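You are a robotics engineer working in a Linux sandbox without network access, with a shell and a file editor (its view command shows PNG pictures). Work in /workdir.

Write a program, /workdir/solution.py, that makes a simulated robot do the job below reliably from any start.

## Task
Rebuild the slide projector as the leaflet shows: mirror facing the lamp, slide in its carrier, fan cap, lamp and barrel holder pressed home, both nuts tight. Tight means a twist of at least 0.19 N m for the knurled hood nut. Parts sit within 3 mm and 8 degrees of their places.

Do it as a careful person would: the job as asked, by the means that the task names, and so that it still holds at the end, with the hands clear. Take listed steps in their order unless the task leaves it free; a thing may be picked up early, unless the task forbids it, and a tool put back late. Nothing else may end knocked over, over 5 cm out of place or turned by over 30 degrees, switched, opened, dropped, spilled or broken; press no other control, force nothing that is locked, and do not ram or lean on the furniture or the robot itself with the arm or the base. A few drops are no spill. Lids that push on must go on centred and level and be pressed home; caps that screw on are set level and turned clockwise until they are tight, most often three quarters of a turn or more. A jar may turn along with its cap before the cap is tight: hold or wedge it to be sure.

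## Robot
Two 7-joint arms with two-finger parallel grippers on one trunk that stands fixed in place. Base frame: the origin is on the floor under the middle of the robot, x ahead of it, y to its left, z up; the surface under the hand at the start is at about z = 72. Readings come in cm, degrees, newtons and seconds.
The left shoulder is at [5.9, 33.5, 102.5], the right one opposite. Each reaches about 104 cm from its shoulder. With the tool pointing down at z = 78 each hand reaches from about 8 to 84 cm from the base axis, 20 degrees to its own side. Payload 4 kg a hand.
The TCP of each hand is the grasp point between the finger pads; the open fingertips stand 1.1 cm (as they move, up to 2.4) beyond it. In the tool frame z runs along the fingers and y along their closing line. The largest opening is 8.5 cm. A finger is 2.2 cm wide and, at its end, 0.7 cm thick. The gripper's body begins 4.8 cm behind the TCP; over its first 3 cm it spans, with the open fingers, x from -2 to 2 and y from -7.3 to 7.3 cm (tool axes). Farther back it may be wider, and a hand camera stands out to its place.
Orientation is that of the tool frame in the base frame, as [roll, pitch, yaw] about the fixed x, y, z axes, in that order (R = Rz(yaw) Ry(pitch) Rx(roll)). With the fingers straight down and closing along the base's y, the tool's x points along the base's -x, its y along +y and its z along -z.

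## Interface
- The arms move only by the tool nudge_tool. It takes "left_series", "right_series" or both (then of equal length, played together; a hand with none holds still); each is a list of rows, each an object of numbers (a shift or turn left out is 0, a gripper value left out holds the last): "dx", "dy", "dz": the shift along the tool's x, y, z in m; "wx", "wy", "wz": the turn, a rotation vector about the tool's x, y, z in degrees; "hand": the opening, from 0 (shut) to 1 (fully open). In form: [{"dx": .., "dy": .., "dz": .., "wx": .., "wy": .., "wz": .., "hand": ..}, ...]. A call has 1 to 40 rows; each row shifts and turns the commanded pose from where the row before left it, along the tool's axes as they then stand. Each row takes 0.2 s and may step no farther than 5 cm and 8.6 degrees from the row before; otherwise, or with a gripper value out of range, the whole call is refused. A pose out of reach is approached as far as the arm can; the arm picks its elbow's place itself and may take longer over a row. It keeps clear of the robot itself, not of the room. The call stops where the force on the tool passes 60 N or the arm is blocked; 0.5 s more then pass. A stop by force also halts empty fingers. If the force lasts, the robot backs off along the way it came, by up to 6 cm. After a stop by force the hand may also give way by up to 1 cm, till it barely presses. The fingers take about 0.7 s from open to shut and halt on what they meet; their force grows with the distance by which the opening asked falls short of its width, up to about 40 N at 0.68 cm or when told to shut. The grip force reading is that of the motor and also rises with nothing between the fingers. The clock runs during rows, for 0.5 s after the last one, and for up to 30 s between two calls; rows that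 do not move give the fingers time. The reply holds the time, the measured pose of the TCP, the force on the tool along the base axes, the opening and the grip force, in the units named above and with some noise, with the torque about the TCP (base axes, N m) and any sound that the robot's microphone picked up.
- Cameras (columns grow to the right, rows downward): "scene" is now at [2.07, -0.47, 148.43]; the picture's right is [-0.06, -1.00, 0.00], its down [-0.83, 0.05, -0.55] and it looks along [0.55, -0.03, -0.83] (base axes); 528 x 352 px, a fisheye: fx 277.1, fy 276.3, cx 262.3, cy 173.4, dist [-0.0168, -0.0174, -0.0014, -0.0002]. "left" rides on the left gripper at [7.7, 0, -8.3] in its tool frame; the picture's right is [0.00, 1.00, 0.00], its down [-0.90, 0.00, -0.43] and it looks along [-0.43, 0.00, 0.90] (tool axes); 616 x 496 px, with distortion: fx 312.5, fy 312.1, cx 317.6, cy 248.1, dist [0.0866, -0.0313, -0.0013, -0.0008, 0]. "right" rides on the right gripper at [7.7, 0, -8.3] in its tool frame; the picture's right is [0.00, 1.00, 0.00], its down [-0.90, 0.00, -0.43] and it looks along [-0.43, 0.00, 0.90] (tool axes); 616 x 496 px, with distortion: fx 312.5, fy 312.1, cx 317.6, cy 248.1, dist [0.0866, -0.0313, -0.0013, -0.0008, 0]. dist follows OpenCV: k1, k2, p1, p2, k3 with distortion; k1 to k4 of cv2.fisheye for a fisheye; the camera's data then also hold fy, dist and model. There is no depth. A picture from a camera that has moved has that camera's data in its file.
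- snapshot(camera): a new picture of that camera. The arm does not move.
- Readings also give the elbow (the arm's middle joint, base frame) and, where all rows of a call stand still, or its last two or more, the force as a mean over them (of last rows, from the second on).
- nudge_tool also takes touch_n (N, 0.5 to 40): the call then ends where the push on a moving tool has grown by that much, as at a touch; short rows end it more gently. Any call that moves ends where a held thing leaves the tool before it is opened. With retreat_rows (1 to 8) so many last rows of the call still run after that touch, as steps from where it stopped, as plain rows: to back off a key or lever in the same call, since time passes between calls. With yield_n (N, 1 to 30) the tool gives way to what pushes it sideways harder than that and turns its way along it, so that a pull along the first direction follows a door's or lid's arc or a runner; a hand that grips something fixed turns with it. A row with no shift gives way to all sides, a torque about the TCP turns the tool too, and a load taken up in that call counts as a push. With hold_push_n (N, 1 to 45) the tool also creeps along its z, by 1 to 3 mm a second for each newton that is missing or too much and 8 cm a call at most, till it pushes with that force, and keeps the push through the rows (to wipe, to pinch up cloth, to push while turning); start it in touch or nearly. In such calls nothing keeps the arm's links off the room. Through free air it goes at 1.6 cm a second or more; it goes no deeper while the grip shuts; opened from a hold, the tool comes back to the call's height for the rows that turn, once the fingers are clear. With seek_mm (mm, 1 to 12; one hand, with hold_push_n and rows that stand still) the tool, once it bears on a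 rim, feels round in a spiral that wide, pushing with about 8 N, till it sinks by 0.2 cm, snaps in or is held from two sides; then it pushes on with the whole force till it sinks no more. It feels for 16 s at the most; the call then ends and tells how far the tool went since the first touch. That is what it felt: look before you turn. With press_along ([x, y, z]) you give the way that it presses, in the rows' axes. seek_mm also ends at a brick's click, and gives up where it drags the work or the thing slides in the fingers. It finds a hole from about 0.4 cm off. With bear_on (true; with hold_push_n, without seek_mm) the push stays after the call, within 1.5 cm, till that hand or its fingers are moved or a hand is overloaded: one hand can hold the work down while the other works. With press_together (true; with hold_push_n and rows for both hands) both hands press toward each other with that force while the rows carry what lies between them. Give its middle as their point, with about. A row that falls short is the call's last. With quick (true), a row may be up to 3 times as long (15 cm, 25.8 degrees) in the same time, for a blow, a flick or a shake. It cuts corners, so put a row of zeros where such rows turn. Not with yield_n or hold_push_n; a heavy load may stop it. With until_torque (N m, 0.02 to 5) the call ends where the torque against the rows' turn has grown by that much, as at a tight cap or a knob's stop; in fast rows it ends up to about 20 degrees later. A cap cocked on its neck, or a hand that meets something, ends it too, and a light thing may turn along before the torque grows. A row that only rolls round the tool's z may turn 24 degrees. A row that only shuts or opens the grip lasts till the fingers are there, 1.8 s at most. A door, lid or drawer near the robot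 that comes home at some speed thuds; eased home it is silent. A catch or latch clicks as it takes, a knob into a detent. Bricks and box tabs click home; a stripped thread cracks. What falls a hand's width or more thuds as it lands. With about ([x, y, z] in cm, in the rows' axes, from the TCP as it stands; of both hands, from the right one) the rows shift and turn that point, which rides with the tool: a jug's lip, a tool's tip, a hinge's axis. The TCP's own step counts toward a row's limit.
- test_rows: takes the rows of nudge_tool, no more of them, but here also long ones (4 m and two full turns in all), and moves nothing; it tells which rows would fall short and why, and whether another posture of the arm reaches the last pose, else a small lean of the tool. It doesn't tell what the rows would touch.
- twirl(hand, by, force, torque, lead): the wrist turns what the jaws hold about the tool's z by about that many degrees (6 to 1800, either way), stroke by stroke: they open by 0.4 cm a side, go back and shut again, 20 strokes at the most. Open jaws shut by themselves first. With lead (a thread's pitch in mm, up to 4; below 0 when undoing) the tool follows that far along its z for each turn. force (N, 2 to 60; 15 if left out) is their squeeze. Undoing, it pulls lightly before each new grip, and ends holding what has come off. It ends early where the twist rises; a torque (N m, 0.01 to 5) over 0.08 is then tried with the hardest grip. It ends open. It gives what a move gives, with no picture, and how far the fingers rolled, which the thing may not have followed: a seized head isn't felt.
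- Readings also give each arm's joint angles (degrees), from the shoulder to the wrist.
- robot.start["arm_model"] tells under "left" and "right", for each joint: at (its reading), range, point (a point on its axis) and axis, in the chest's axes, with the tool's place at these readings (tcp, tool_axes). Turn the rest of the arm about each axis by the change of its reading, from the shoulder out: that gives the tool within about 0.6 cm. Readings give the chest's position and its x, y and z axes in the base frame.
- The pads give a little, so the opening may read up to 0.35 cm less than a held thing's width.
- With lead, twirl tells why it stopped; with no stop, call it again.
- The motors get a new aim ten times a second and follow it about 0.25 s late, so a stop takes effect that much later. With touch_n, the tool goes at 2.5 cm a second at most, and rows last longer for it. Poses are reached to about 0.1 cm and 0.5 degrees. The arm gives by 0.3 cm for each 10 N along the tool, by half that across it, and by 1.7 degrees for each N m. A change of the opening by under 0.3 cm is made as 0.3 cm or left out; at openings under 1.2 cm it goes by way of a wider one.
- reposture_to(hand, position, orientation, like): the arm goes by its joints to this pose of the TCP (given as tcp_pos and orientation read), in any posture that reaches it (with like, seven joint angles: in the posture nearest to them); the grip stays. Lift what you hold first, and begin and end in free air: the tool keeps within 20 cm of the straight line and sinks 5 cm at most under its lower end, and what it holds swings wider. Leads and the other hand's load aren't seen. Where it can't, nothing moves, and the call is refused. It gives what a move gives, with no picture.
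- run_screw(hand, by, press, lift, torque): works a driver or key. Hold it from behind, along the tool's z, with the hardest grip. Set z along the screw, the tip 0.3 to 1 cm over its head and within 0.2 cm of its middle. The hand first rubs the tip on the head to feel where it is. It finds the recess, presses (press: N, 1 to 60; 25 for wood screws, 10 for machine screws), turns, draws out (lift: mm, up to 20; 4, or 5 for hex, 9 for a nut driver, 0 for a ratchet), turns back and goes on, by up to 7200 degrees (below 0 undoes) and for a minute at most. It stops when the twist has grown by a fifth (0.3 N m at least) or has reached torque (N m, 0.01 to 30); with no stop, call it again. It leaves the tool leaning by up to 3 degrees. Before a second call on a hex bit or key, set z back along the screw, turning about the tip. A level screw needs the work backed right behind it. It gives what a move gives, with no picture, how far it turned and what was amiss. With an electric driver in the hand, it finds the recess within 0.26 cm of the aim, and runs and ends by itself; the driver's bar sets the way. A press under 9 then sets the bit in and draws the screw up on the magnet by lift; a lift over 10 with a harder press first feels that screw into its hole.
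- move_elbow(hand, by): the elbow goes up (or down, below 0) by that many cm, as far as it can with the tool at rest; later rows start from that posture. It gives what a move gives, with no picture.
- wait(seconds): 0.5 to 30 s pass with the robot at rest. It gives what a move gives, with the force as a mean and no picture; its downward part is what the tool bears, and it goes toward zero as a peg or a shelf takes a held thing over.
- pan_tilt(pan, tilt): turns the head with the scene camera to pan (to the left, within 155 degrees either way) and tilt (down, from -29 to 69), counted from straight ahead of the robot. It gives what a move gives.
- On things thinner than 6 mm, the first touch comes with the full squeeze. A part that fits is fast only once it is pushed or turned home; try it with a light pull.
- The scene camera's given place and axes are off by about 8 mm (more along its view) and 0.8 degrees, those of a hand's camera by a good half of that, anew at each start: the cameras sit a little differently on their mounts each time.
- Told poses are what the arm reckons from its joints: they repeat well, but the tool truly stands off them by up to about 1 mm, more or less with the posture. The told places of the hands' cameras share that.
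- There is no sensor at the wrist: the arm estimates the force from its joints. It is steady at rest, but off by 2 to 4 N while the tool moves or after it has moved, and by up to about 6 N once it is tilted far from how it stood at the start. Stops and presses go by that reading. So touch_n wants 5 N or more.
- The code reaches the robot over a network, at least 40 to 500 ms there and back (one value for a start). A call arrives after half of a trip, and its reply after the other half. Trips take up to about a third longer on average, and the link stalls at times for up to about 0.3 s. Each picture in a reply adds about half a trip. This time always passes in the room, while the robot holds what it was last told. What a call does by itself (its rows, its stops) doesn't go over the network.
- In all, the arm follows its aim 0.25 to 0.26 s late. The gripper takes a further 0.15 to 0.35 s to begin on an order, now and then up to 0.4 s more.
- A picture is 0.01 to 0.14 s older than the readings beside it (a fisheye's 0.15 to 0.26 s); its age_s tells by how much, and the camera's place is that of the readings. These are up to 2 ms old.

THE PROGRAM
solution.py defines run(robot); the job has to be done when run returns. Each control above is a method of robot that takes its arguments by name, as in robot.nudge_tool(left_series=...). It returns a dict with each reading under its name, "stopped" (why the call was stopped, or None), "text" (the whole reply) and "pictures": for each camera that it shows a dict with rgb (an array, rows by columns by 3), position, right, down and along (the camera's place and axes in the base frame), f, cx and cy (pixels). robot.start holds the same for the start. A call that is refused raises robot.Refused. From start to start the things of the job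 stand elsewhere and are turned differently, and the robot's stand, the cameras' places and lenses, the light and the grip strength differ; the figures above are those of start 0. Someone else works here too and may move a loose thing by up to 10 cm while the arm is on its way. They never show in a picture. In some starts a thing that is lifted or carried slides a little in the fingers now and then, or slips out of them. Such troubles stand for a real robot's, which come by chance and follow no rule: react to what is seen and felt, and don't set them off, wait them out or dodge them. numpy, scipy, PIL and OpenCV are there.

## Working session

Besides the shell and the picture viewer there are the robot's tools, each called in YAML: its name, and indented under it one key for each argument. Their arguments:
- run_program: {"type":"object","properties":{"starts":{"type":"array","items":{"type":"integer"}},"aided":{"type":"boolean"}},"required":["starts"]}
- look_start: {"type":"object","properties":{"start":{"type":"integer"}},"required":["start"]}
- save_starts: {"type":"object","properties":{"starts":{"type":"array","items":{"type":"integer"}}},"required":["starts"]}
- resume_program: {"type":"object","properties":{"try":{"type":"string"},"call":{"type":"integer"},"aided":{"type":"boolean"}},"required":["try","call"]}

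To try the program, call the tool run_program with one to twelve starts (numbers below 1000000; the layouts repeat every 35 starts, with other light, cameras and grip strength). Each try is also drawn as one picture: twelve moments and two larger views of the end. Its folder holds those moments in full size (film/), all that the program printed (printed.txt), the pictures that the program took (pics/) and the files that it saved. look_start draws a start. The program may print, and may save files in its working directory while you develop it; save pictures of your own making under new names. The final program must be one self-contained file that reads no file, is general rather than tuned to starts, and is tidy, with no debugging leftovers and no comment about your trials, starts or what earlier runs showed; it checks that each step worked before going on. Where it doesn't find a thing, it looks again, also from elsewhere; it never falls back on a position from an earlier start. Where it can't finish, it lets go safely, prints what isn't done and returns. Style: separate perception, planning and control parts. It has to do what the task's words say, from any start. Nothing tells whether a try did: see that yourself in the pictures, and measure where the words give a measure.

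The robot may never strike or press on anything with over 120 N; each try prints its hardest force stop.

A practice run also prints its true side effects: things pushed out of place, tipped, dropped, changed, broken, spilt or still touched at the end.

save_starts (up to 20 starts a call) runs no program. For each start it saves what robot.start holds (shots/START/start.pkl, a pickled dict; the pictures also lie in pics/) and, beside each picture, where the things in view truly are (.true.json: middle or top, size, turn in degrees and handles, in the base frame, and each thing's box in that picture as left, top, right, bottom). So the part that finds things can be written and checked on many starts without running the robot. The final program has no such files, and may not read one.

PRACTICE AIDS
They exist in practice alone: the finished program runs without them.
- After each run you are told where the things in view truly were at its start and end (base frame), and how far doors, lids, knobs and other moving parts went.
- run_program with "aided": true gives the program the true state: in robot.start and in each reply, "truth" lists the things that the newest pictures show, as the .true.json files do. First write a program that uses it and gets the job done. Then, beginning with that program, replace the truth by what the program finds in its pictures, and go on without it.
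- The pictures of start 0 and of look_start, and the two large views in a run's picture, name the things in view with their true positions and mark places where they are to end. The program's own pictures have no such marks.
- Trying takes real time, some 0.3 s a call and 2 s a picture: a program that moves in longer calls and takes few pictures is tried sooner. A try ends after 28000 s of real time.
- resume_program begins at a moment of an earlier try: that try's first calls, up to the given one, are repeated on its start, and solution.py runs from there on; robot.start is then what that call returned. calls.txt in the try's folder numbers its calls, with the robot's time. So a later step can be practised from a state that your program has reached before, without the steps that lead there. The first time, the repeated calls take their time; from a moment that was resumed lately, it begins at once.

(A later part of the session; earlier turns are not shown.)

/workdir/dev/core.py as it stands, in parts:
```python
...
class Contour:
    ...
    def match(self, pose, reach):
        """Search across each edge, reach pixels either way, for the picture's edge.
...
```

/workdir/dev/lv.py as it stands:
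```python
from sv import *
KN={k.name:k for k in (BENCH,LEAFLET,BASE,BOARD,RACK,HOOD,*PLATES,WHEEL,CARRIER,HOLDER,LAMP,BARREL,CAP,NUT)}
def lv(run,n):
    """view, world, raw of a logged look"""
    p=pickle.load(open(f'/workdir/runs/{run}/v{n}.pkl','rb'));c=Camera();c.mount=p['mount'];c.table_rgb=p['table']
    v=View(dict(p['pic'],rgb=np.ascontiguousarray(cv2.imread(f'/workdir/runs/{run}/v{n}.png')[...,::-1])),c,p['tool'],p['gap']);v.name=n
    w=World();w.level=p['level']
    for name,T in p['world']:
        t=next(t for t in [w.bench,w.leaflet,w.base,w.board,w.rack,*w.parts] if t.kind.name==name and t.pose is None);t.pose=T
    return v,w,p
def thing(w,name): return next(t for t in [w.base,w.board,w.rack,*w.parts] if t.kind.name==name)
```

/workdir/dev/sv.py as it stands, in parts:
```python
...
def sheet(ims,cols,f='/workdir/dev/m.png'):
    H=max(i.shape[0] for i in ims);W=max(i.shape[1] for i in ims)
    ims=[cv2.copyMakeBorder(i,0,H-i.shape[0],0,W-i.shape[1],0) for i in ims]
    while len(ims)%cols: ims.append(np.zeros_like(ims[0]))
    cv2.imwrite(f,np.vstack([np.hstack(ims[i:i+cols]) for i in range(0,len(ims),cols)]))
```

run_program:
  starts: [1,5,9,13,19,24,27,31]

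```text
start 1: the program ran to its end; ended at 1387 s after 768 calls; force stops 0; side effects: none; picture: runs/035_start1/film.png
truly, at the start (base frame, cm): lamp mirror middle [58.0, 37.0, 75.7], turned -116.0 degrees; brass-framed lens middle [54.0, 28.7, 75.7], turned -116.0 degrees; green heat filter middle [59.4, 39.8, 75.7], turned -116.0 degrees; steel-framed lens middle [55.3, 31.5, 75.7], turned -116.0 degrees; fan wheel middle [73.9, 12.1, 73.2], turned -134.0 degrees; slide carrier middle [48.4, -24.0, 74.3], turned 99.0 degrees; colour slide middle [56.7, 34.3, 75.7], turned -116.0 degrees; lens barrel middle [66.3, -17.3, 75.2], turned -35.0 degrees; lamp hood middle [79.3, 35.0, 76.9], turned 109.0 degrees; fan cap middle [43.1, 17.4, 72.6], turned 21.0 degrees; projector lamp middle [81.1, -27.3, 73.2], turned 95.0 degrees; barrel holder middle [67.8, -6.7, 72.7], turned -4.0 degrees; knurled hood nut middle [79.6, -32.4, 72.7], turned -105.0 degrees; knurled hood nut middle [34.2, -8.7, 72.7], turned -31.0 degrees; lens rack middle [56.7, 34.3, 73.3], turned -116.0 degrees; projector base middle [59.3, 6.7, 77.9], turned -90.0 degrees
truly, at the end (base frame, cm): lamp mirror middle [58.0, 37.0, 75.7], turned -116.0 degrees; brass-framed lens middle [54.0, 28.7, 75.7], turned -116.0 degrees; green heat filter middle [59.4, 39.8, 75.7], turned -116.0 degrees; steel-framed lens middle [55.3, 31.5, 75.7], turned -116.0 degrees; fan wheel middle [59.5, 16.8, 77.4], turned -134.0 degrees; slide carrier middle [48.4, -24.0, 74.3], turned 99.0 degrees; colour slide middle [56.7, 34.3, 75.7], turned -116.0 degrees; lens barrel middle [66.3, -17.3, 75.2], turned -35.0 degrees; lamp hood middle [79.3, 35.0, 76.9], turned 109.0 degrees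; fan cap middle [59.5, 16.8, 79.3], turned 101.0 degrees; projector lamp middle [60.4, 4.0, 78.3], turned 103.0 degrees; barrel holder middle [67.8, -6.7, 72.7], turned -4.0 degrees; knurled hood nut middle [34.2, -8.7, 72.7], turned -31.0 degrees; glass globe middle [56.2, -51.0, 78.8], turned -90.0 degrees; lock lever middle [54.0, 52.3, 74.1], turned -90.0 degrees; lock bolt middle [54.0, 62.4, 74.8], turned -90.0 degrees
Setback: the fan cap is not in the fingers.
Setback: the lamp is no longer where it was.
Setback: the lamp is not in the fingers.
Setback: the lamp is not to be found.
Setback: the lamp is not to be found.
Setback: the lamp is not to be found.
Setback: the lamp is not to be found.
Setback: the lamp is not to be found.
Setback: the lamp is not to be found.
Setback: the lamp is not to be found.
Setback: the lamp is not to be found.
Not done: lamp, mirror, brass-framed lens, green heat filter, steel-framed lens, hood, hood nut, hood nut, slide carrier, slide, lens barrel, barrel holder.

start 5: the program ran to its end; ended at 2537 s after 1123 calls; force stops 0; side effects: none; picture: runs/035_start5/film.png
truly, at the start (base frame, cm): lamp mirror middle [53.8, 29.7, 75.7], turned -105.0 degrees; brass-framed lens middle [51.4, 20.8, 75.7], turned -105.0 degrees; green heat filter middle [54.7, 32.7, 75.7], turned -105.0 degrees; steel-framed lens middle [52.2, 23.8, 75.7], turned -105.0 degrees; fan wheel middle [60.3, -41.4, 73.2], turned 175.0 degrees; slide carrier middle [41.8, -29.0, 74.3], turned 72.0 degrees; colour slide middle [53.0, 26.8, 75.7], turned -105.0 degrees; lens barrel middle [43.6, -7.5, 74.2], turned -175.0 degrees; lamp hood middle [67.3, 25.3, 76.9], turned -91.0 degrees; fan cap middle [54.5, -23.9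, 73.6], turned -111.0 degrees; projector lamp middle [47.0, -41.1, 73.2], turned 73.0 degrees; barrel holder middle [72.5, -14.2, 72.7], turned 156.0 degrees; knurled hood nut middle [66.6, -1.1, 72.7], turned 111.0 degrees; knurled hood nut middle [43.5, -21.4, 72.7], turned -24.0 degrees; post cap middle [54.5, 41.5, 73.6], turned -90.0 degrees; lock cover screw middle [60.2, 41.0, 73.8], turned -90.0 degrees
truly, at the end (base frame, cm): slide carrier middle [54.6, -9.9, 77.3], turned 90.0 degrees; colour slide middle [54.6, -10.0, 78.5], turned -89.0 degrees; lens barrel middle [54.7, -14.7, 78.5], turned -90.0 degrees; lamp hood middle [54.5, 1.0, 79.9], turned -90.0 degrees; barrel holder middle [54.6, -14.3, 78.6], turned -90.0 degrees; knurled hood nut middle [51.1, 7.9, 83.6], turned 116.0 degrees; glass globe middle [51.2, -61.0, 78.8], turned -90.0 degrees; lock bolt middle [49.0, 52.4, 74.8], turned -90.0 degrees; globe gasket middle [51.2, -51.2, 74.2], turned -90.0 degrees; lock lever middle [49.0, 42.3, 74.1], turned -90.0 degrees; lock parts board middle [54.5, 47.5, 72.9], turned -90.0 degrees; wire guard middle [61.0, -56.0, 79.7], turned -90.0 degrees; lock plate middle [52.8, 70.0, 76.1], turned -90.0 degrees; lens rack middle [53.0, 26.8, 73.3], turned -105.0 degrees; light base middle [56.8, -76.0, 75.9], turned -90.0 degrees; red cross-head screwdriver middle [67.8, 50.0, 73.5], turned -90.0 degrees
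Setback: the brass-framed lens is not in the fingers.
Setback: the green heat filter is not in the fingers.
Setback: the steel-framed lens is not in the fingers.
Setback: the hood nut is not in the fingers.
Setback: the hood nut is not to be found.
Setback: the hood nut is not in the fingers.
Setback: the slide carrier is not in the fingers.
Setback: the slide slipped from the fingers.
The projector is rebuilt.

start 9: the program ran to its end; ended at 2332 s after 1054 calls; force stops 0; side effects: none; picture: runs/035_start9/film.png
truly, at the start (base frame, cm): lamp mirror middle [48.7, 31.7, 75.7], turned -112.0 degrees; brass-framed lens middle [45.2, 23.1, 75.7], turned -112.0 degrees; green heat filter middle [49.8, 34.6, 75.7], turned -112.0 degrees; steel-framed lens middle [46.4, 25.9, 75.7], turned -112.0 degrees; fan wheel middle [39.0, -28.3, 73.2], turned 140.0 degrees; slide carrier middle [80.0, -38.3, 74.3], turned 98.0 degrees; colour slide middle [47.5, 28.8, 75.7], turned -112.0 degrees; lens barrel middle [50.5, -23.1, 74.2], turned -120.0 degrees; lamp hood middle [71.9, 31.0, 76.9], turned -92.0 degrees; fan cap middle [56.2, -36.1, 72.6], turned 108.0 degrees; projector lamp middle [78.9, -4.8, 73.2], turned 40.0 degrees; barrel holder middle [83.2, -31.2, 72.7], turned 105.0 degrees; knurled hood nut middle [48.3, -7.2, 72.7], turned -167.0 degrees; knurled hood nut middle [72.2, -2.7, 72.7], turned -125.0 degrees; projector parts board middle [66.0, -24.2, 73.4], turned -90.0 degrees; projector base middle [59.3, 1.8, 77.9], turned -90.0 degrees
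truly, at the end (base frame, cm): slide carrier middle [59.6, -5.0, 77.3], turned -90.0 degrees; colour slide middle [59.6, -4.9, 78.5], turned -90.0 degrees; lens barrel middle [59.6, -9.7, 78.5], turned -90.0 degrees; lamp hood middle [59.5, 6.0, 79.9], turned -90.0 degrees; barrel holder middle [59.5, -9.4, 78.6], turned 90.0 degrees; glass globe middle [56.2, -56.0, 78.8], turned -90.0 degrees; lock lever middle [54.0, 47.4, 74.1], turned -90.0 degrees; lock bolt middle [54.0, 57.4, 74.8], turned -90.0 degrees; globe gasket middle [56.2, -46.2, 74.2], turned -90.0 degrees; lock parts board middle [59.5, 52.5, 72.9], turned -90.0 degrees; lens rack middle [47.5, 28.8, 73.3], turned -112.0 degrees; wire guard middle [66.0, -51.0, 79.7], turned -90.0 degrees; light base middle [61.8, -71.0, 75.9], turned -90.0 degrees; lock plate middle [57.8, 75.0, 76.1], turned -90.0 degrees
Setback: the fan wheel is not in the fingers.
Setback: the mirror is not in the fingers.
Setback: the brass-framed lens is not in the fingers.
Setback: there is no clear way.
Setback: the hood nut is not in the fingers.
Setback: the hood nut is not to be found.
Setback: the hood nut is not in the fingers.
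Setback: the barrel holder is not in the fingers.
The projector is rebuilt.

start 13: the program ran to its end; ended at 2849 s after 1342 calls; force stops 0; side effects: none; picture: runs/035_start13/film.png
truly, at the start (base frame, cm): lamp mirror middle [55.3, 33.2, 75.7], turned -111.0 degrees; brass-framed lens middle [52.1, 24.5, 75.7], turned -111.0 degrees; green heat filter middle [56.4, 36.1, 75.7], turned -111.0 degrees; steel-framed lens middle [53.1, 27.4, 75.7], turned -111.0 degrees; fan wheel middle [46.8, -29.7, 73.2], turned 180.0 degrees; slide carrier middle [44.1, -1.8, 74.3], turned -93.0 degrees; colour slide middle [54.2, 30.3, 75.7], turned -111.0 degrees; lens barrel middle [60.9, -20.3, 75.2], turned 1.0 degrees; lamp hood middle [74.2, 27.8, 76.9], turned -82.0 degrees; fan cap middle [73.1, 13.2, 72.6], turned 159.0 degrees; projector lamp middle [77.4, 2.9, 73.2], turned -145.0 degrees; barrel holder middle [64.8, -33.4, 73.3], turned -88.0 degrees; knurled hood nut middle [47.6, -12.7, 72.7], turned 55.0 degrees; lens rack middle [54.2, 30.3, 73.3], turned -111.0 degrees; lock lever middle [54.0, 47.3, 74.1], turned -90.0 degrees; projector base middle [59.3, 1.7, 77.9], turned -90.0 degrees
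truly, at the end (base frame, cm): slide carrier middle [59.5, -5.0, 77.3], turned -90.0 degrees; lamp hood middle [59.5, 6.0, 79.9], turned -90.0 degrees; barrel holder middle [64.8, -33.4, 73.3], turned -88.0 degrees; knurled hood nut middle [62.9, 12.8, 83.6], turned 148.0 degrees; knurled hood nut middle [56.1, 12.8, 83.6], turned -37.0 degrees; glass globe middle [56.2, -56.0, 78.8], turned -90.0 degrees; lock lever middle [54.0, 47.3, 74.1], turned -90.0 degrees; lock bolt middle [54.0, 57.4, 74.8], turned -90.0 degrees; globe gasket middle [56.2, -46.2, 74.2], turned -90.0 degrees; lever cap middle [59.5, 52.0, 73.6], turned -90.0 degrees; post cap middle [59.5, 46.5, 73.6], turned -90.0 degrees; relock plunger middle [59.5, 58.0, 74.1], turned -90.0 degrees; lock parts board middle [59.5, 52.5, 72.9], turned -90.0 degrees; wire guard middle [66.0, -51.0, 79.7], turned -90.0 degrees; lens rack middle [54.2, 30.3, 73.3], turned -111.0 degrees; lock cover screw middle [65.2, 51.0, 73.8], turned -90.0 degrees
Setback: the fan cap is not in the fingers.
Setback: the lamp is not in the fingers.
Setback: the steel-framed lens is not in the fingers.
Setback: the hood nut is not in the fingers.
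Setback: the lens barrel is not in the fingers.
Setback: the lens barrel is not in the fingers.
Setback: the lens barrel is not to be found.
Setback: the lens barrel is not to be found.
Setback: the lens barrel is not to be found.
Setback: the lens barrel is not to be found.
Setback: the lens barrel is not to be found.
Setback: the lens barrel is not to be found.
Setback: the lens barrel is not to be found.
Setback: the lens barrel is not to be found.
Not done: lens barrel, barrel holder.

start 19: the program ran to its end; ended at 982 s after 694 calls; force stops 0; side effects: sp cap on the floor; picture: runs/035_start19/film.png
truly, at the start (base frame, cm): lamp mirror middle [46.1, 16.3, 75.7], turned -90.0 degrees; brass-framed lens middle [46.1, 7.0, 75.7], turned -90.0 degrees; green heat filter middle [46.1, 19.4, 75.7], turned -90.0 degrees; steel-framed lens middle [46.1, 10.1, 75.7], turned -90.0 degrees; fan wheel middle [43.2, -3.5, 73.2], turned -91.0 degrees; slide carrier middle [63.0, -46.5, 74.3], turned 29.0 degrees; colour slide middle [46.1, 13.2, 75.7], turned -90.0 degrees; lens barrel middle [70.3, -44.1, 74.7], turned 80.0 degrees; lamp hood middle [83.2, 19.8, 76.9], turned -53.0 degrees; fan cap middle [43.4, -9.9, 72.6], turned 88.0 degrees; projector lamp middle [56.5, -32.8, 74.2], turned -68.0 degrees; barrel holder middle [72.7, -15.0, 72.7], turned -46.0 degrees; knurled hood nut middle [48.4, -24.9, 72.7], turned -112.0 degrees; knurled hood nut middle [42.5, -32.0, 72.7], turned 82.0 degrees; lens rack middle [46.1, 13.2, 73.3], turned -90.0 degrees; lock lever middle [54.0, 37.3, 74.1], turned -90.0 degrees
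truly, at the end (base frame, cm): lamp mirror middle [46.1, 16.3, 75.7], turned -90.0 degrees; brass-framed lens middle [46.1, 7.0, 75.7], turned -90.0 degrees; green heat filter middle [46.1, 19.4, 75.7], turned -90.0 degrees; steel-framed lens middle [46.1, 10.1, 75.7], turned -90.0 degrees; fan wheel middle [59.5, 1.8, 77.4], turned -45.0 degrees; slide carrier middle [63.0, -46.5, 74.3], turned 29.0 degrees; colour slide middle [46.1, 13.2, 75.7], turned -90.0 degrees; lens barrel middle [70.3, -44.1, 74.7], turned 80.0 degrees; lamp hood middle [83.2, 19.8, 76.9], turned -53.0 degrees; projector lamp middle [56.5, -32.8, 74.2], turned -68.0 degrees; barrel holder middle [72.7, -15.0, 72.7], turned -46.0 degrees; knurled hood nut middle [48.4, -24.9, 72.7], turned -112.0 degrees; knurled hood nut middle [42.5, -32.0, 72.7], turned 82.0 degrees; lock bolt middle [54.0, 47.4, 74.8], turned -90.0 degrees; glass globe middle [56.2, -66.0, 78.8], turned -90.0 degrees; globe gasket middle [56.2, -56.2, 74.2], turned -90.0 degrees
Setback: the fan cap is not in the fingers.
Setback: the fan cap is not to be found.
Setback: the fan cap is not to be found.
Setback: the fan cap is not to be found.
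Setback: the fan cap is not to be found.
Setback: the fan cap is not to be found.
Setback: the fan cap is not to be found.
Setback: the fan cap is not to be found.
Setback: the fan cap is not to be found.
Setback: the fan cap is not to be found.
Not done: fan cap, lamp, mirror, brass-framed lens, green heat filter, steel-framed lens, hood, hood nut, hood nut, slide carrier, slide, lens barrel, barrel holder.

start 24: the program ran to its end; ended at 2864 s after 1479 calls; force stops 0; side effects: none; picture: runs/035_start24/film.png
truly, at the start (base frame, cm): lamp mirror middle [50.8, 24.9, 75.7], turned -50.0 degrees; brass-framed lens middle [56.7, 17.7, 75.7], turned -50.0 degrees; green heat filter middle [48.8, 27.2, 75.7], turned -50.0 degrees; steel-framed lens middle [54.7, 20.1, 75.7], turned -50.0 degrees; fan wheel middle [41.3, -27.5, 73.2], turned -92.0 degrees; slide carrier middle [36.0, -4.8, 74.3], turned 79.0 degrees; colour slide middle [52.7, 22.5, 75.7], turned -50.0 degrees; lens barrel middle [68.3, -2.4, 74.2], turned 125.0 degrees; lamp hood middle [75.9, 24.8, 76.9], turned -137.0 degrees; fan cap middle [44.8, 9.3, 72.6], turned -63.0 degrees; projector lamp middle [43.2, -19.6, 73.2], turned 37.0 degrees; barrel holder middle [57.3, -25.4, 73.7], turned -13.0 degrees; knurled hood nut middle [73.1, -9.7, 72.7], turned 60.0 degrees; knurled hood nut middle [57.5, -40.5, 72.7], turned 167.0 degrees; projector base middle [54.3, -3.3, 77.9], turned -90.0 degrees; lock lever middle [49.0, 42.3, 74.1], turned -90.0 degrees
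truly, at the end (base frame, cm): slide carrier middle [54.5, -10.0, 77.3], turned 90.0 degrees; lens barrel middle [54.6, -14.8, 78.5], turned -90.0 degrees; lamp hood middle [54.5, 1.0, 79.9], turned -90.0 degrees; barrel holder middle [54.9, -13.1, 78.5], turned -86.0 degrees; knurled hood nut middle [51.1, 7.8, 83.6], turned 59.0 degrees; knurled hood nut middle [57.9, 7.8, 83.6], turned 174.0 degrees; glass globe middle [51.2, -61.0, 78.8], turned -90.0 degrees; lock bolt middle [49.0, 52.4, 74.8], turned -90.0 degrees; globe gasket middle [51.2, -51.2, 74.2], turned -90.0 degrees; lock lever middle [49.0, 42.3, 74.1], turned -90.0 degrees; relock plunger middle [54.5, 53.0, 74.1], turned -90.0 degrees; lever cap middle [54.5, 47.0, 73.6], turned -90.0 degrees; post cap middle [54.5, 41.5, 73.6], turned -90.0 degrees; lock parts board middle [54.5, 47.5, 72.9], turned -90.0 degrees; wire guard middle [61.0, -56.0, 79.7], turned -90.0 degrees; lock cover screw middle [60.2, 46.0, 73.8], turned -90.0 degrees
Setback: the fan wheel is not in the fingers.
Setback: the lamp is not in the fingers.
Setback: the brass-framed lens is not in the fingers.
Setback: the hood nut is not in the fingers.
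Setback: the slide carrier is not in the fingers.
Setback: the barrel holder is not in the fingers.
Setback: the barrel holder is not to be found.
Setback: the barrel holder is not to be found.
Setback: the barrel holder is not to be found.
Setback: the barrel holder is not to be found.
Setback: the barrel holder is not to be found.
Setback: the barrel holder is not to be found.
Setback: the barrel holder is not to be found.
Setback: the barrel holder is not to be found.
Setback: the barrel holder is not to be found.
Not done: barrel holder.

start 27: the program ran to its end; ended at 2062 s after 847 calls; force stops 0; side effects: none; picture: runs/035_start27/film.png
truly, at the start (base frame, cm): lamp mirror middle [56.3, 32.4, 75.7], turned -112.0 degrees; brass-framed lens middle [52.8, 23.8, 75.7], turned -112.0 degrees; green heat filter middle [57.4, 35.3, 75.7], turned -112.0 degrees; steel-framed lens middle [54.0, 26.6, 75.7], turned -112.0 degrees; fan wheel middle [38.5, -33.6, 73.2], turned -49.0 degrees; slide carrier middle [67.8, 9.4, 74.3], turned 48.0 degrees; colour slide middle [55.1, 29.5, 75.7], turned -112.0 degrees; lens barrel middle [76.5, -20.9, 74.2], turned 102.0 degrees; lamp hood middle [71.1, 27.1, 76.9], turned -87.0 degrees; fan cap middle [41.2, 5.1, 72.6], turned 36.0 degrees; projector lamp middle [85.2, -30.7, 73.2], turned -89.0 degrees; barrel holder middle [63.0, -35.1, 73.2], turned -90.0 degrees; knurled hood nut middle [71.5, -8.0, 72.7], turned 76.0 degrees; knurled hood nut middle [88.1, -26.6, 72.7], turned -52.0 degrees; lock cover screw middle [60.2, 51.0, 73.8], turned -90.0 degrees; lock cover screw middle [60.2, 46.0, 73.8], turned -90.0 degrees
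truly, at the end (base frame, cm): slide carrier middle [54.5, -5.0, 77.3], turned -90.0 degrees; colour slide middle [54.5, -5.1, 78.5], turned -90.0 degrees; lens barrel middle [54.6, -10.0, 78.5], turned -90.0 degrees; lamp hood middle [54.4, 6.0, 79.9], turned -90.0 degrees; barrel holder middle [54.5, -9.4, 78.6], turned -90.0 degrees; knurled hood nut middle [57.9, 12.8, 83.6], turned 49.0 degrees; knurled hood nut middle [51.1, 12.8, 83.6], turned 121.0 degrees; glass globe middle [51.2, -56.0, 78.8], turned -90.0 degrees; lock lever middle [49.0, 47.3, 74.1], turned -90.0 degrees; lock bolt middle [49.0, 57.4, 74.8], turned -90.0 degrees; globe gasket middle [51.2, -46.2, 74.2], turned -90.0 degrees; lever cap middle [54.5, 52.0, 73.6], turned -90.0 degrees; post cap middle [54.5, 46.5, 73.6], turned -90.0 degrees; relock plunger middle [54.5, 58.0, 74.1], turned -90.0 degrees; lock parts board middle [54.5, 52.5, 72.9], turned -90.0 degrees; wire guard middle [61.0, -51.0, 79.7], turned -90.0 degrees
Setback: the brass-framed lens is not in the fingers.
Setback: the slide carrier is not in the fingers.
Setback: the slide is not in the fingers.
Setback: the slide slipped from the fingers.
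Setback: the barrel holder is not in the fingers.
The projector is rebuilt.

start 31: the program ran to its end; ended at 1582 s after 936 calls; force stops 0; side effects: none; picture: runs/035_start31/film.png
truly, at the start (base frame, cm): lamp mirror middle [61.0, 31.6, 75.7], turned -124.0 degrees; brass-framed lens middle [55.9, 23.8, 75.7], turned -124.0 degrees; green heat filter middle [62.8, 34.2, 75.7], turned -124.0 degrees; steel-framed lens middle [57.6, 26.4, 75.7], turned -124.0 degrees; fan wheel middle [46.9, -5.4, 73.2], turned 23.0 degrees; slide carrier middle [71.9, -37.0, 74.3], turned -131.0 degrees; colour slide middle [59.3, 29.0, 75.7], turned -124.0 degrees; lens barrel middle [71.2, 9.5, 74.2], turned -1.0 degrees; lamp hood middle [74.6, 22.5, 76.9], turned -91.0 degrees; fan cap middle [47.3, -15.9, 72.6], turned -57.0 degrees; projector lamp middle [50.8, -34.7, 73.2], turned -67.0 degrees; barrel holder middle [76.5, -11.3, 73.3], turned 134.0 degrees; knurled hood nut middle [58.1, -34.3, 72.7], turned 104.0 degrees; knurled hood nut middle [86.6, -29.1, 72.7], turned 143.0 degrees; lens rack middle [59.3, 29.0, 73.3], turned -124.0 degrees; lock lever middle [54.0, 47.4, 74.1], turned -90.0 degrees
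truly, at the end (base frame, cm): lamp mirror middle [59.5, 3.0, 79.2], turned -86.0 degrees; brass-framed lens middle [55.9, 23.8, 75.7], turned -124.0 degrees; green heat filter middle [62.8, 34.1, 75.7], turned -124.0 degrees; steel-framed lens middle [57.6, 26.4, 75.7], turned -124.0 degrees; fan wheel middle [59.5, 11.9, 77.4], turned 129.0 degrees; slide carrier middle [71.9, -37.0, 74.3], turned -131.0 degrees; colour slide middle [59.3, 29.0, 75.7], turned -124.0 degrees; lens barrel middle [71.3, 9.9, 74.2], turned 0.0 degrees; lamp hood middle [74.6, 22.5, 76.9], turned -91.0 degrees; fan cap middle [59.5, 11.8, 79.3], turned -73.0 degrees; projector lamp middle [59.6, 5.2, 78.7], turned 90.0 degrees; barrel holder middle [76.5, -11.3, 73.3], turned 134.0 degrees; glass globe middle [56.2, -56.0, 78.8], turned -90.0 degrees; lock lever middle [54.0, 47.4, 74.1], turned -90.0 degrees; lock bolt middle [54.0, 57.4, 74.8], turned -90.0 degrees; globe gasket middle [56.2, -46.2, 74.2], turned -90.0 degrees
Setback: the fan wheel is not in the fingers.
Setback: there is no clear way.
Setback: the lamp is not in the fingers.
Setback: the mirror is not in the fingers.
Setback: the mirror is not to be found.
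Setback: the mirror is not to be found.
Setback: the mirror is not to be found.
Setback: the mirror is not to be found.
Setback: the mirror is not to be found.
Setback: the mirror is not to be found.
Setback: the mirror is not to be found.
Setback: the mirror is not to be found.
Setback: the mirror is not to be found.
Not done: mirror, brass-framed lens, green heat filter, steel-framed lens, hood, hood nut, hood nut, slide carrier, slide, lens barrel, barrel holder.
```

```bash
cd /workdir && for r in 1 13 24 31; do echo "## $r"; python3 - $r <<'E'
import sys,re
L=open(f'/workdir/runs/035_start{sys.argv[1]}/log.txt').read().split('\n')
i=max(k for k,l in enumerate(L) if 'MISCHIEF' in l)
out=[' '.join(l.split())[:150] for l in L[i:] if not re.match(r'\[\d+ \d+\] +[lr] (repost|nudge)',l) and ' near sup' not in l]
print('\n'.join(out[:22]))
E
done
```

```text
## 1
[251 625] MISCHIEF drop lamp [ 2.9 0.8 12.2]
[253 628] !! SETBACK the lamp is not in the fingers
[253 628] - clear_hand
[255 631] == lamp real 474
[262 643] refine [259, 262] sup 0.47 seen 304 col -0.40 ft 0.2 m 0.01 [ 0.18 0.46 -0.22 3.16 -2.07 0.71]
[262 643] search lamp sup 0.32 seen 1047 col 0.14 ft 1.0 m 0.19 [ 60.29 4.74 77.52 65.16 69.58 -67.21]
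[287 682] search lamp sup 0.00 seen 0 col 0.00 ft 1.0 m 0.00 None
[324 735] search lamp sup 0.00 seen 0 col 0.00 ft 1.0 m 0.00 None
[324 735] !! SETBACK the lamp is not to be found
[324 735] - clear_hand
[325 738] == lamp real 526
[350 773] search lamp sup 0.00 seen 0 col 0.00 ft 1.0 m 0.00 None
[387 826] search lamp sup 0.00 seen 0 col 0.00 ft 1.0 m 0.00 None
[387 826] !! SETBACK the lamp is not to be found
[387 826] - clear_hand
[388 830] == lamp real 569
[413 864] search lamp sup 0.00 seen 0 col 0.00 ft 1.0 m 0.00 None
[450 917] search lamp sup 0.00 seen 0 col 0.00 ft 1.0 m 0.00 None
[450 917] !! SETBACK the lamp is not to be found
[450 917] - clear_hand
[451 921] == lamp real 616
[476 956] search lamp sup 0.00 seen 0 col 0.00 ft 1.0 m 0.00 None
## 13
[813 2049] MISCHIEF drop lens barrel [ 9.6 -6. 15.5]
[815 2052] !! SETBACK the lens barrel is not in the fingers
[815 2052] - clear_hand
[817 2055] == lens barrel real 1258
[826 2074] refine [821, 826] sup 0.07 seen 1124 col -0.83 ft 0.2 m 0.00 [-0.02 -0.33 0.51 -0.87 -0.17 -2.05]
[826 2074] search lens barrel sup 0.77 seen 12 col 0.00 ft 1.0 m 0.07 [ 51.08 19.46 73.68 75.06 59.46 -81.46]
[851 2112] search lens barrel sup 0.22 seen 246 col -0.02 ft 0.9 m 0.07 [ 96.02 25.41 73.58 65.13 65.06 -72.44]
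[888 2167] search lens barrel sup 0.32 seen 900 col 0.01 ft 0.9 m 0.14 [ 56.63 19.35 73.52 119.01 0.84 -134.63]
[888 2167] !! SETBACK the lens barrel is not to be found
[888 2167] - clear_hand
[889 2170] == lens barrel real 1323
[914 2205] search lens barrel sup 0.13 seen 939 col 0.24 ft 1.0 m 0.09 [ 58.1 24.34 73.61 -49.51 72.35 55.82]
[951 2259] search lens barrel sup 0.34 seen 835 col 0.00 ft 1.0 m 0.16 [ 56.64 19.17 73.75 119.16 0.7 -134.66]
[960 2280] refine [955, 960] sup 0.14 seen 1087 col -0.00 ft 1.0 m 0.07 [-0.01 -0.01 0.16 -0.03 1.76 -3.74]
[960 2280] leaning lens barrel sup 0.19 seen 1131 col 0.32 ft 1.0 m 0.14
[960 2280] search lens barrel sup 0.11 seen 972 col 0.41 ft 1.0 m 0.09 [55.81 21.73 74.07 -7.94 80.18 9.32]
[960 2280] !! SETBACK the lens barrel is not to be found
[960 2280] - clear_hand
[961 2287] == lens barrel real 1405
[986 2326] search lens barrel sup 0.15 seen 921 col 0.29 ft 0.9 m 0.10 [ 58.05 24.86 73.5 -47.99 74.7 51.83]
[1023 2380] search lens barrel sup 0.28 seen 252 col 0.27 ft 0.8 m 0.13 [ 95.84 25.45 74.04 65.4 62.28 -75.04]
[1023 2380] !! SETBACK the lens barrel is not to be found
## 24
[849 1973] MISCHIEF drop barrel holder [10.1 -0. 13.5]
[851 1976] !! SETBACK the barrel holder is not in the fingers
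[851 1976] - clear_hand
[853 1978] == barrel holder real 1186
[862 1995] refine [858, 862] sup 0.44 seen 318 col 0.05 ft 0.2 m 0.04 [ 0.73 0.26 0.42 3.1 -9.48 4.49]
[862 1995] leaning barrel holder sup 0.35 seen 796 col 0.29 ft 0.6 m 0.16
[862 1995] search barrel holder sup 0.23 seen 1149 col 0.09 ft 0.2 m 0.02 [ 57.03 -13.32 83.37 -126.33 -124.76 5.06]
[887 2033] search barrel holder sup 0.00 seen 0 col 0.00 ft 1.0 m 0.00 None
[924 2079] search barrel holder sup 0.00 seen 0 col 0.00 ft 1.0 m 0.00 None
[924 2079] !! SETBACK the barrel holder is not to be found
[924 2079] - clear_hand
[925 2081] == barrel holder real 1239
[950 2111] search barrel holder sup 0.44 seen 562 col 0.42 ft 1.0 m 0.35 [ 54.79 -13.04 79.9 1.04 1.54 91.84]
[957 2128] refine [954, 957] sup 0.23 seen 1083 col -0.31 ft 0.8 m 0.03 [-0.14 0.06 0.65 -0.59 5.41 -4.5 ]
[957 2128] leaning barrel holder sup 0.46 seen 1049 col 0.19 ft 1.0 m 0.30
[957 2128] search barrel holder sup 0.29 seen 1353 col 0.18 ft 1.0 m 0.18 [ 55.86 -12.73 84.39 119.32 133.47 -10.89]
[994 2178] search barrel holder sup 0.00 seen 0 col 0.00 ft 1.0 m 0.00 None
[994 2178] !! SETBACK the barrel holder is not to be found
[994 2178] - clear_hand
[995 2180] == barrel holder real 1289
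[1020 2211] search barrel holder sup 0.37 seen 572 col 0.40 ft 1.0 m 0.30 [ 51.65 -13.09 83.44 -68.86 67.33 -71.43]
[1026 2223] refine [1023, 1026] sup 0.24 seen 1052 col -0.33 ft 1.0 m 0.04 [ 0.03 -0.37 -0.18 1.13 -4.08 5.07]
## 31
[312 639] MISCHIEF drop mirror [-0.2 -1.7 15. ]
[314 642] !! SETBACK the mirror is not in the fingers
[314 642] - clear_hand
[316 644] == mirror real 470
[325 659] refine [320, 325] sup 0.23 seen 370 col -0.33 ft 0.2 m 0.01 [ 0.39 0.14 -0. 0.2 -3.75 6.1 ]
[325 659] rack mirror sup 0.00 seen 0 col 0.00 ft 1.0 m 0.00
[325 659] search mirror sup 0.58 seen 70 col -0.13 ft 1.0 m 0.11 [ 60.8 28.18 76.48 0.56 -0.1 -16.51]
[351 697] rack mirror sup 0.00 seen 0 col 0.00 ft 1.0 m 0.00
[351 697] search mirror sup 0.44 seen 287 col -0.07 ft 0.9 m 0.14 [ 72.93 -35.87 73.96 -1.3 2.54 4.83]
[388 746] rack mirror sup 0.00 seen 0 col 0.00 ft 1.0 m 0.00
[388 746] search mirror sup 0.36 seen 461 col 0.01 ft 1.0 m 0.16 [ 72.78 -35.5 74.83 1.23 2.23 5.47]
[397 768] refine [394, 397] sup 0.22 seen 948 col -0.47 ft 1.0 m 0.01 [-0.03 0.09 0.01 0.45 2.76 -0.58]
[397 768] rack mirror sup 0.00 seen 0 col 0.00 ft 1.0 m 0.00
[397 768] search mirror sup 0.47 seen 95 col 0.29 ft 1.0 m 0.23 [ 88.7 -28.63 74.32 -1.07 0.76 94.2 ]
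[397 768] !! SETBACK the mirror is not to be found
[397 768] - clear_hand
[398 771] == mirror real 529
[423 806] rack mirror sup 0.00 seen 0 col 0.00 ft 1.0 m 0.00
[423 806] search mirror sup 0.48 seen 302 col -0.04 ft 0.9 m 0.16 [ 72.68 -35.08 75.01 -0.28 1.39 5.96]
[431 827] refine [428, 431] sup 0.23 seen 975 col -0.53 ft 0.9 m 0.00 [-0.01 0.06 0.13 2.86 5.5 1.25]
[431 827] rack mirror sup 0.00 seen 0 col 0.00 ft 1.0 m 0.00
[431 827] search mirror sup 0.25 seen 172 col 0.40 ft 1.0 m 0.17 [ 98.43 -21.79 72.32 86.46 54.46 -77.85]
```

```bash
cd /workdir/dev; python3 - <<'E'
from lv import *
g=lambda r,n:cv2.resize((255*(lv(r,n)[0].rgb[:400,60:556,::-1]/255.)**.7).astype(np.uint8),None,fx=.8,fy=.8,interpolation=cv2.INTER_AREA)
sheet([g('035_start%d'%r,n) for r,ns in ((1,(259,262)),(13,(821,826)),(24,(858,862)),(31,(320,325))) for n in ns],4)
E
```

```text
(no output)
```

View /workdir/dev/m.png

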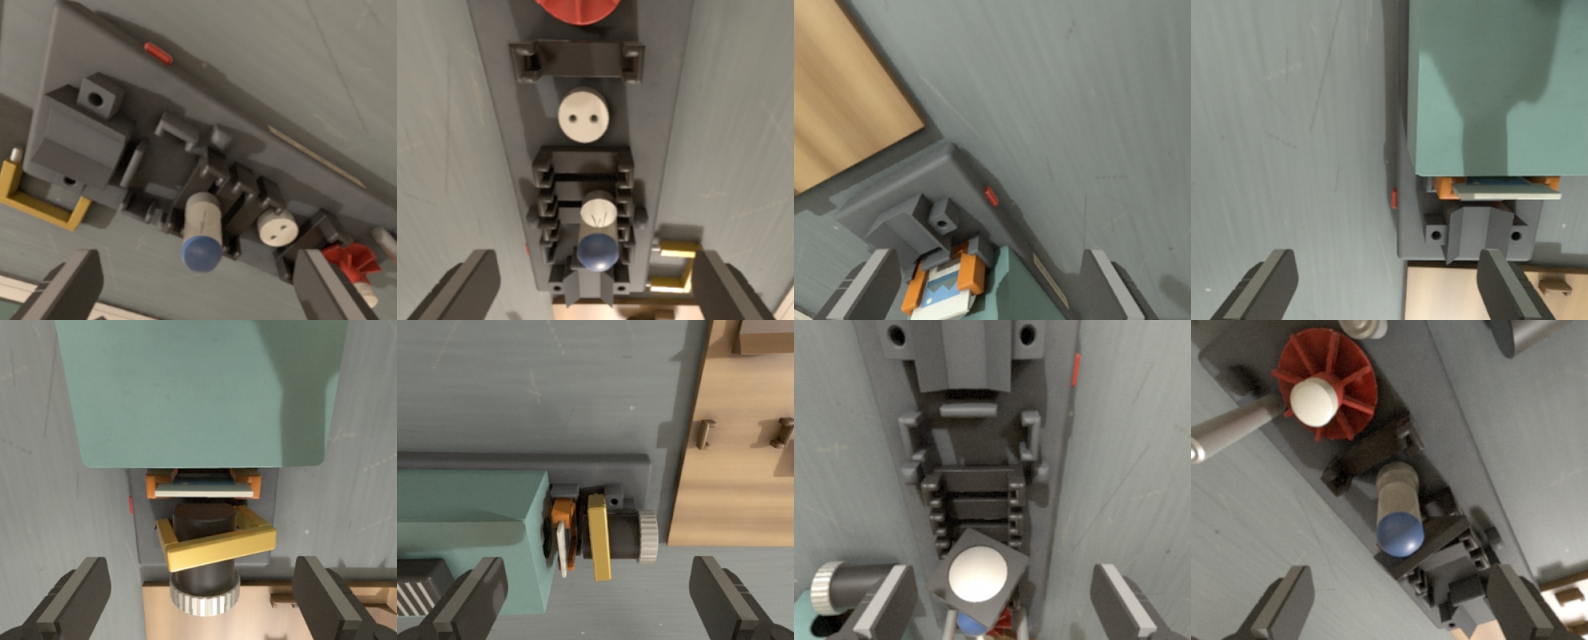

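View /workdir/runs/035_start13/film.png

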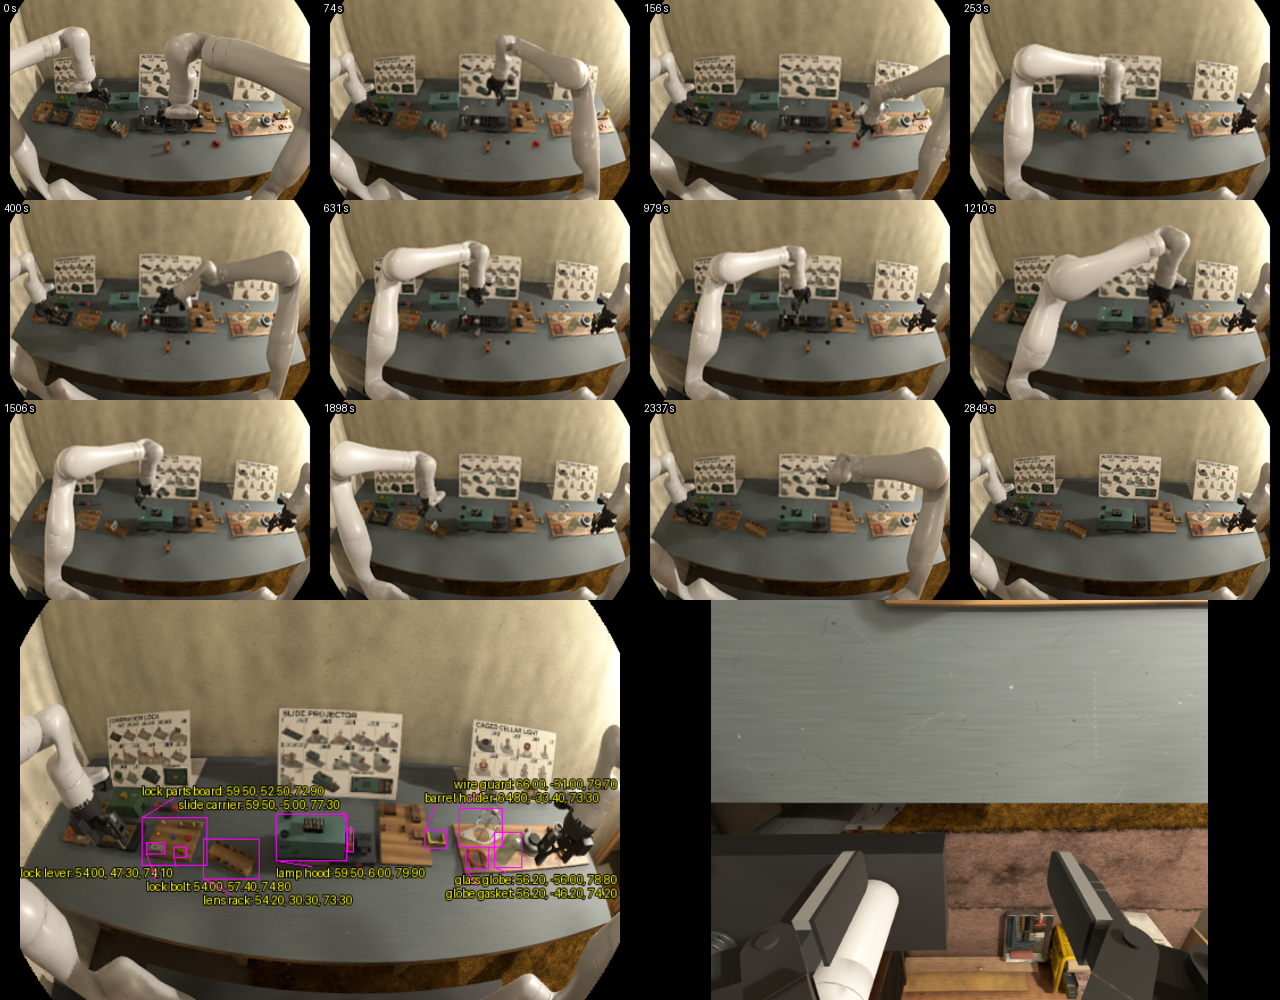

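```bash
cd /workdir/dev; cat drops.py | head -30; python3 drops.py 021 022 023 024 026 027 028 029 030 033 034 2>&1 | cut -c1-170 | tail -50
```

```text
import glob,re,sys,collections
tot=collections.Counter()
for f in sorted(sum((glob.glob(f'/workdir/runs/{p}*/log.txt') for p in sys.argv[1:]),[])):
    kind=plan=None;lost=False
    for l in open(f):
        m=re.search(r'== (.*) real',l)
        if m: kind=m[1]
        if ' plan ' in l: plan=re.sub(r'np.float64|\'','',l.split(' plan ')[1].strip());lost=False;tot[kind]+=1
        if not lost and ('left the tool' in l or 'not in the fingers' in l):
            lost=True;print(f.split('/')[3],l.split(']')[0][1:],kind,plan,'|',' '.join(l.split(']')[1].split()[:3]))
print(tot)
021_start3 95 198 fan cap True (left, (1.5), (1.6), lean 0 cam +0.0 hd -75, lean 0 cam +0.0 hd -30) | !! SETBACK the
022_start2 140 272 lamp True (right, (10.6), (2.3), lean 30 cam -0.5 hd -171, lean 60 cam +0.9 hd 90) | !! SETBACK the
022_start3 65 162 fan wheel True (left, (2.4), (1.6), lean 0 cam -0.0 hd -78, lean 0 cam -0.0 hd 0) | l repost 0
022_start5 61 151 fan wheel True (right, (1.2), (1.6), lean 0 cam -0.0 hd -5, lean 0 cam -0.0 hd 0) | !! SETBACK the
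022_start5 561 1392 lens barrel True (right, (3.1), (3.95), lean 5 cam +0.1 hd -175, lean 0 cam +0.0 hd -90) | r nudge_ 4
022_start9 176 393 lamp False (right, (2.7), (2.3), lean 15 cam +0.3 hd 40, lean 15 cam +0.3 hd 0) | !! SETBACK the
023_start13 64 156 fan wheel True (right, (1.5), (1.6), lean 0 cam +0.0 hd 45, lean 0 cam -0.0 hd 0) | r repost 0
023_start15 438 1201 hood nut True (right, (2.0), (2.4), lean 0 cam +0.0 hd -179, lean 0 cam -0.0 hd 60) | r repost 0
023_start15 779 2080 barrel holder True (right, (6.7), (6.36), lean 45 cam +0.7 hd -87, lean 45 cam -0.7 hd -90) | r repost 0
023_start7 490 1178 hood nut False (right, (3.5), (2.4), lean 15 cam +0.3 hd 90, lean 26 cam -0.4 hd -90) | r repost 0
024_start11 632 1573 barrel holder True (right, (7.7), (6.36), lean 30 cam +0.5 hd 0, lean 60 cam -0.9 hd -90) | r repost 0
024_start11 653 1615 barrel holder True (right, (7.5), (6.36), lean 30 cam +0.5 hd -13, lean 60 cam -0.9 hd -90) | r repost 0
024_start11 677 1662 barrel holder False (left, (10.7), (6.36), lean 30 cam -0.5 hd -155, lean 60 cam +0.9 hd 90) | l repost 0
024_start20 597 1209 hood True (left, (0.6), (5.6), lean 0 cam -0.0 hd 1, lean 0 cam +0.0 hd -0) | l nudge_ 3
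024_start20 850 2091 barrel holder True (right, (7.1), (6.36), lean 45 cam +0.7 hd -145, lean 45 cam -0.7 hd -90) | !! SETBACK the
024_start21 59 141 fan wheel True (left, (2.9), (1.6), lean 0 cam -0.0 hd -9, lean 0 cam -0.0 hd 0) | l nudge_ 3
026_start0 503 1287 slide carrier True (right, (2.0), (6.36), lean 0 cam +0.0 hd 1, lean 0 cam -0.0 hd 90) | r repost 0
026_start27 256 760 lamp True (right, (6.7), (2.3), lean 30 cam +0.5 hd -134, lean 60 cam -0.9 hd -50) | r nudge_ 3
026_start29 258 482 brass-framed lens True (left, (0.6), (5.0), lean 0 cam +0.0 hd -94, lean 0 cam +0.0 hd -90) | l nudge_ 2
026_start29 1153 2040 hood nut True (right, (0.8), (2.4), lean 0 cam -0.0 hd -30, lean 0 cam -0.0 hd 15) | r repost 0
026_start33 413 934 hood nut True (left, (1.3), (2.4), lean 0 cam -0.0 hd -75, lean 0 cam +0.0 hd -30) | !! SETBACK the
026_start33 529 1555 slide carrier True (right, (2.3), (6.36), lean 0 cam -0.0 hd -71, lean 0 cam -0.0 hd 90) | !! SETBACK the
027_start1 94 197 fan cap True (left, (1.5), (1.6), lean 0 cam -0.0 hd -59, lean 0 cam -0.0 hd -30) | !! SETBACK the
027_start20 58 146 fan wheel True (left, (1.1), (1.6), lean 0 cam -0.0 hd -87, lean 0 cam -0.0 hd 0) | !! SETBACK the
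027_start26 693 1787 barrel holder True (right, (6.6), (6.36), lean 30 cam +0.5 hd -180, lean 60 cam -0.9 hd -90) | r nudge_ 4
027_start28 589 1333 slide carrier True (right, (2.0), (6.36), lean 0 cam -0.0 hd 7, lean 0 cam -0.0 hd 90) | r nudge_ 6
029_start138 347 756 hood True (left, (1.2), (5.6), lean 0 cam -0.0 hd 7, lean 0 cam -0.0 hd 0) | !! SETBACK the
029_start139 661 1689 barrel holder True (right, (6.6), (6.36), lean 45 cam +0.7 hd -83, lean 45 cam -0.7 hd -90) | r nudge_ 5
029_start143 368 809 hood True (left, (1.0), (5.6), lean 0 cam -0.0 hd 8, lean 0 cam +0.0 hd -180) | l nudge_ 3
029_start143 563 1565 slide carrier True (left, (1.8), (6.36), lean 0 cam -0.0 hd -22, lean 0 cam -0.0 hd -90) | l repost 0
029_start145 442 833 steel-framed lens True (left, (0.4), (5.0), lean 0 cam -0.0 hd -105, lean 0 cam +0.0 hd -90) | l repost 0
029_start145 691 1672 lens barrel True (right, (3.0), (3.95), lean 5 cam +0.1 hd -175, lean 0 cam +0.0 hd -90) | r nudge_ 4
029_start146 142 305 lamp True (right, (8.2), (2.3), lean 30 cam -0.5 hd 150, lean 60 cam +0.9 hd 90) | !! SETBACK the
030_start147 556 1368 slide carrier True (left, (1.7), (6.36), lean 0 cam -0.0 hd -53, lean 0 cam +0.0 hd -90) | l nudge_ 3
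030_start147 692 1612 barrel holder True (right, (9.5), (6.36), lean 30 cam +0.5 hd 18, lean 60 cam -0.9 hd -90) | r repost 0
030_start153 774 1581 hood nut False (right, (2.3), (2.4), lean 15 cam -0.3 hd 105, lean 15 cam -0.3 hd 30) | r repost 0
030_start155 515 937 hood nut True (left, (0.7), (2.4), lean 0 cam -0.0 hd -60, lean 0 cam -0.0 hd -45) | !! SETBACK the
033_start17 840 2101 barrel holder False (right, (2.4), (6.36), lean 0 cam +0.0 hd 10, lean 0 cam -0.0 hd -0) | r nudge_ 1
034_start22 571 1159 steel-framed lens True None | !! SETBACK the
034_start22 587 1186 steel-framed lens True None | r nudge_ 1
034_start3 244 490 fan wheel True (left, (2.4), (1.6), lean 0 cam -0.0 hd -78, lean 0 cam -0.0 hd -0) | l repost 0
034_start3 613 1173 steel-framed lens False (right, (8.6), (5.0), lean 45 cam +0.7 hd 98, lean 45 cam -0.7 hd -0) | !! SETBACK the
Counter({'hood nut': 226, 'lamp': 166, 'barrel holder': 127, 'fan cap': 104, 'fan wheel': 97, 'steel-framed lens': 89, 'mirror': 86, 'hood': 85, 'slide carrier': 85, 'sli
```

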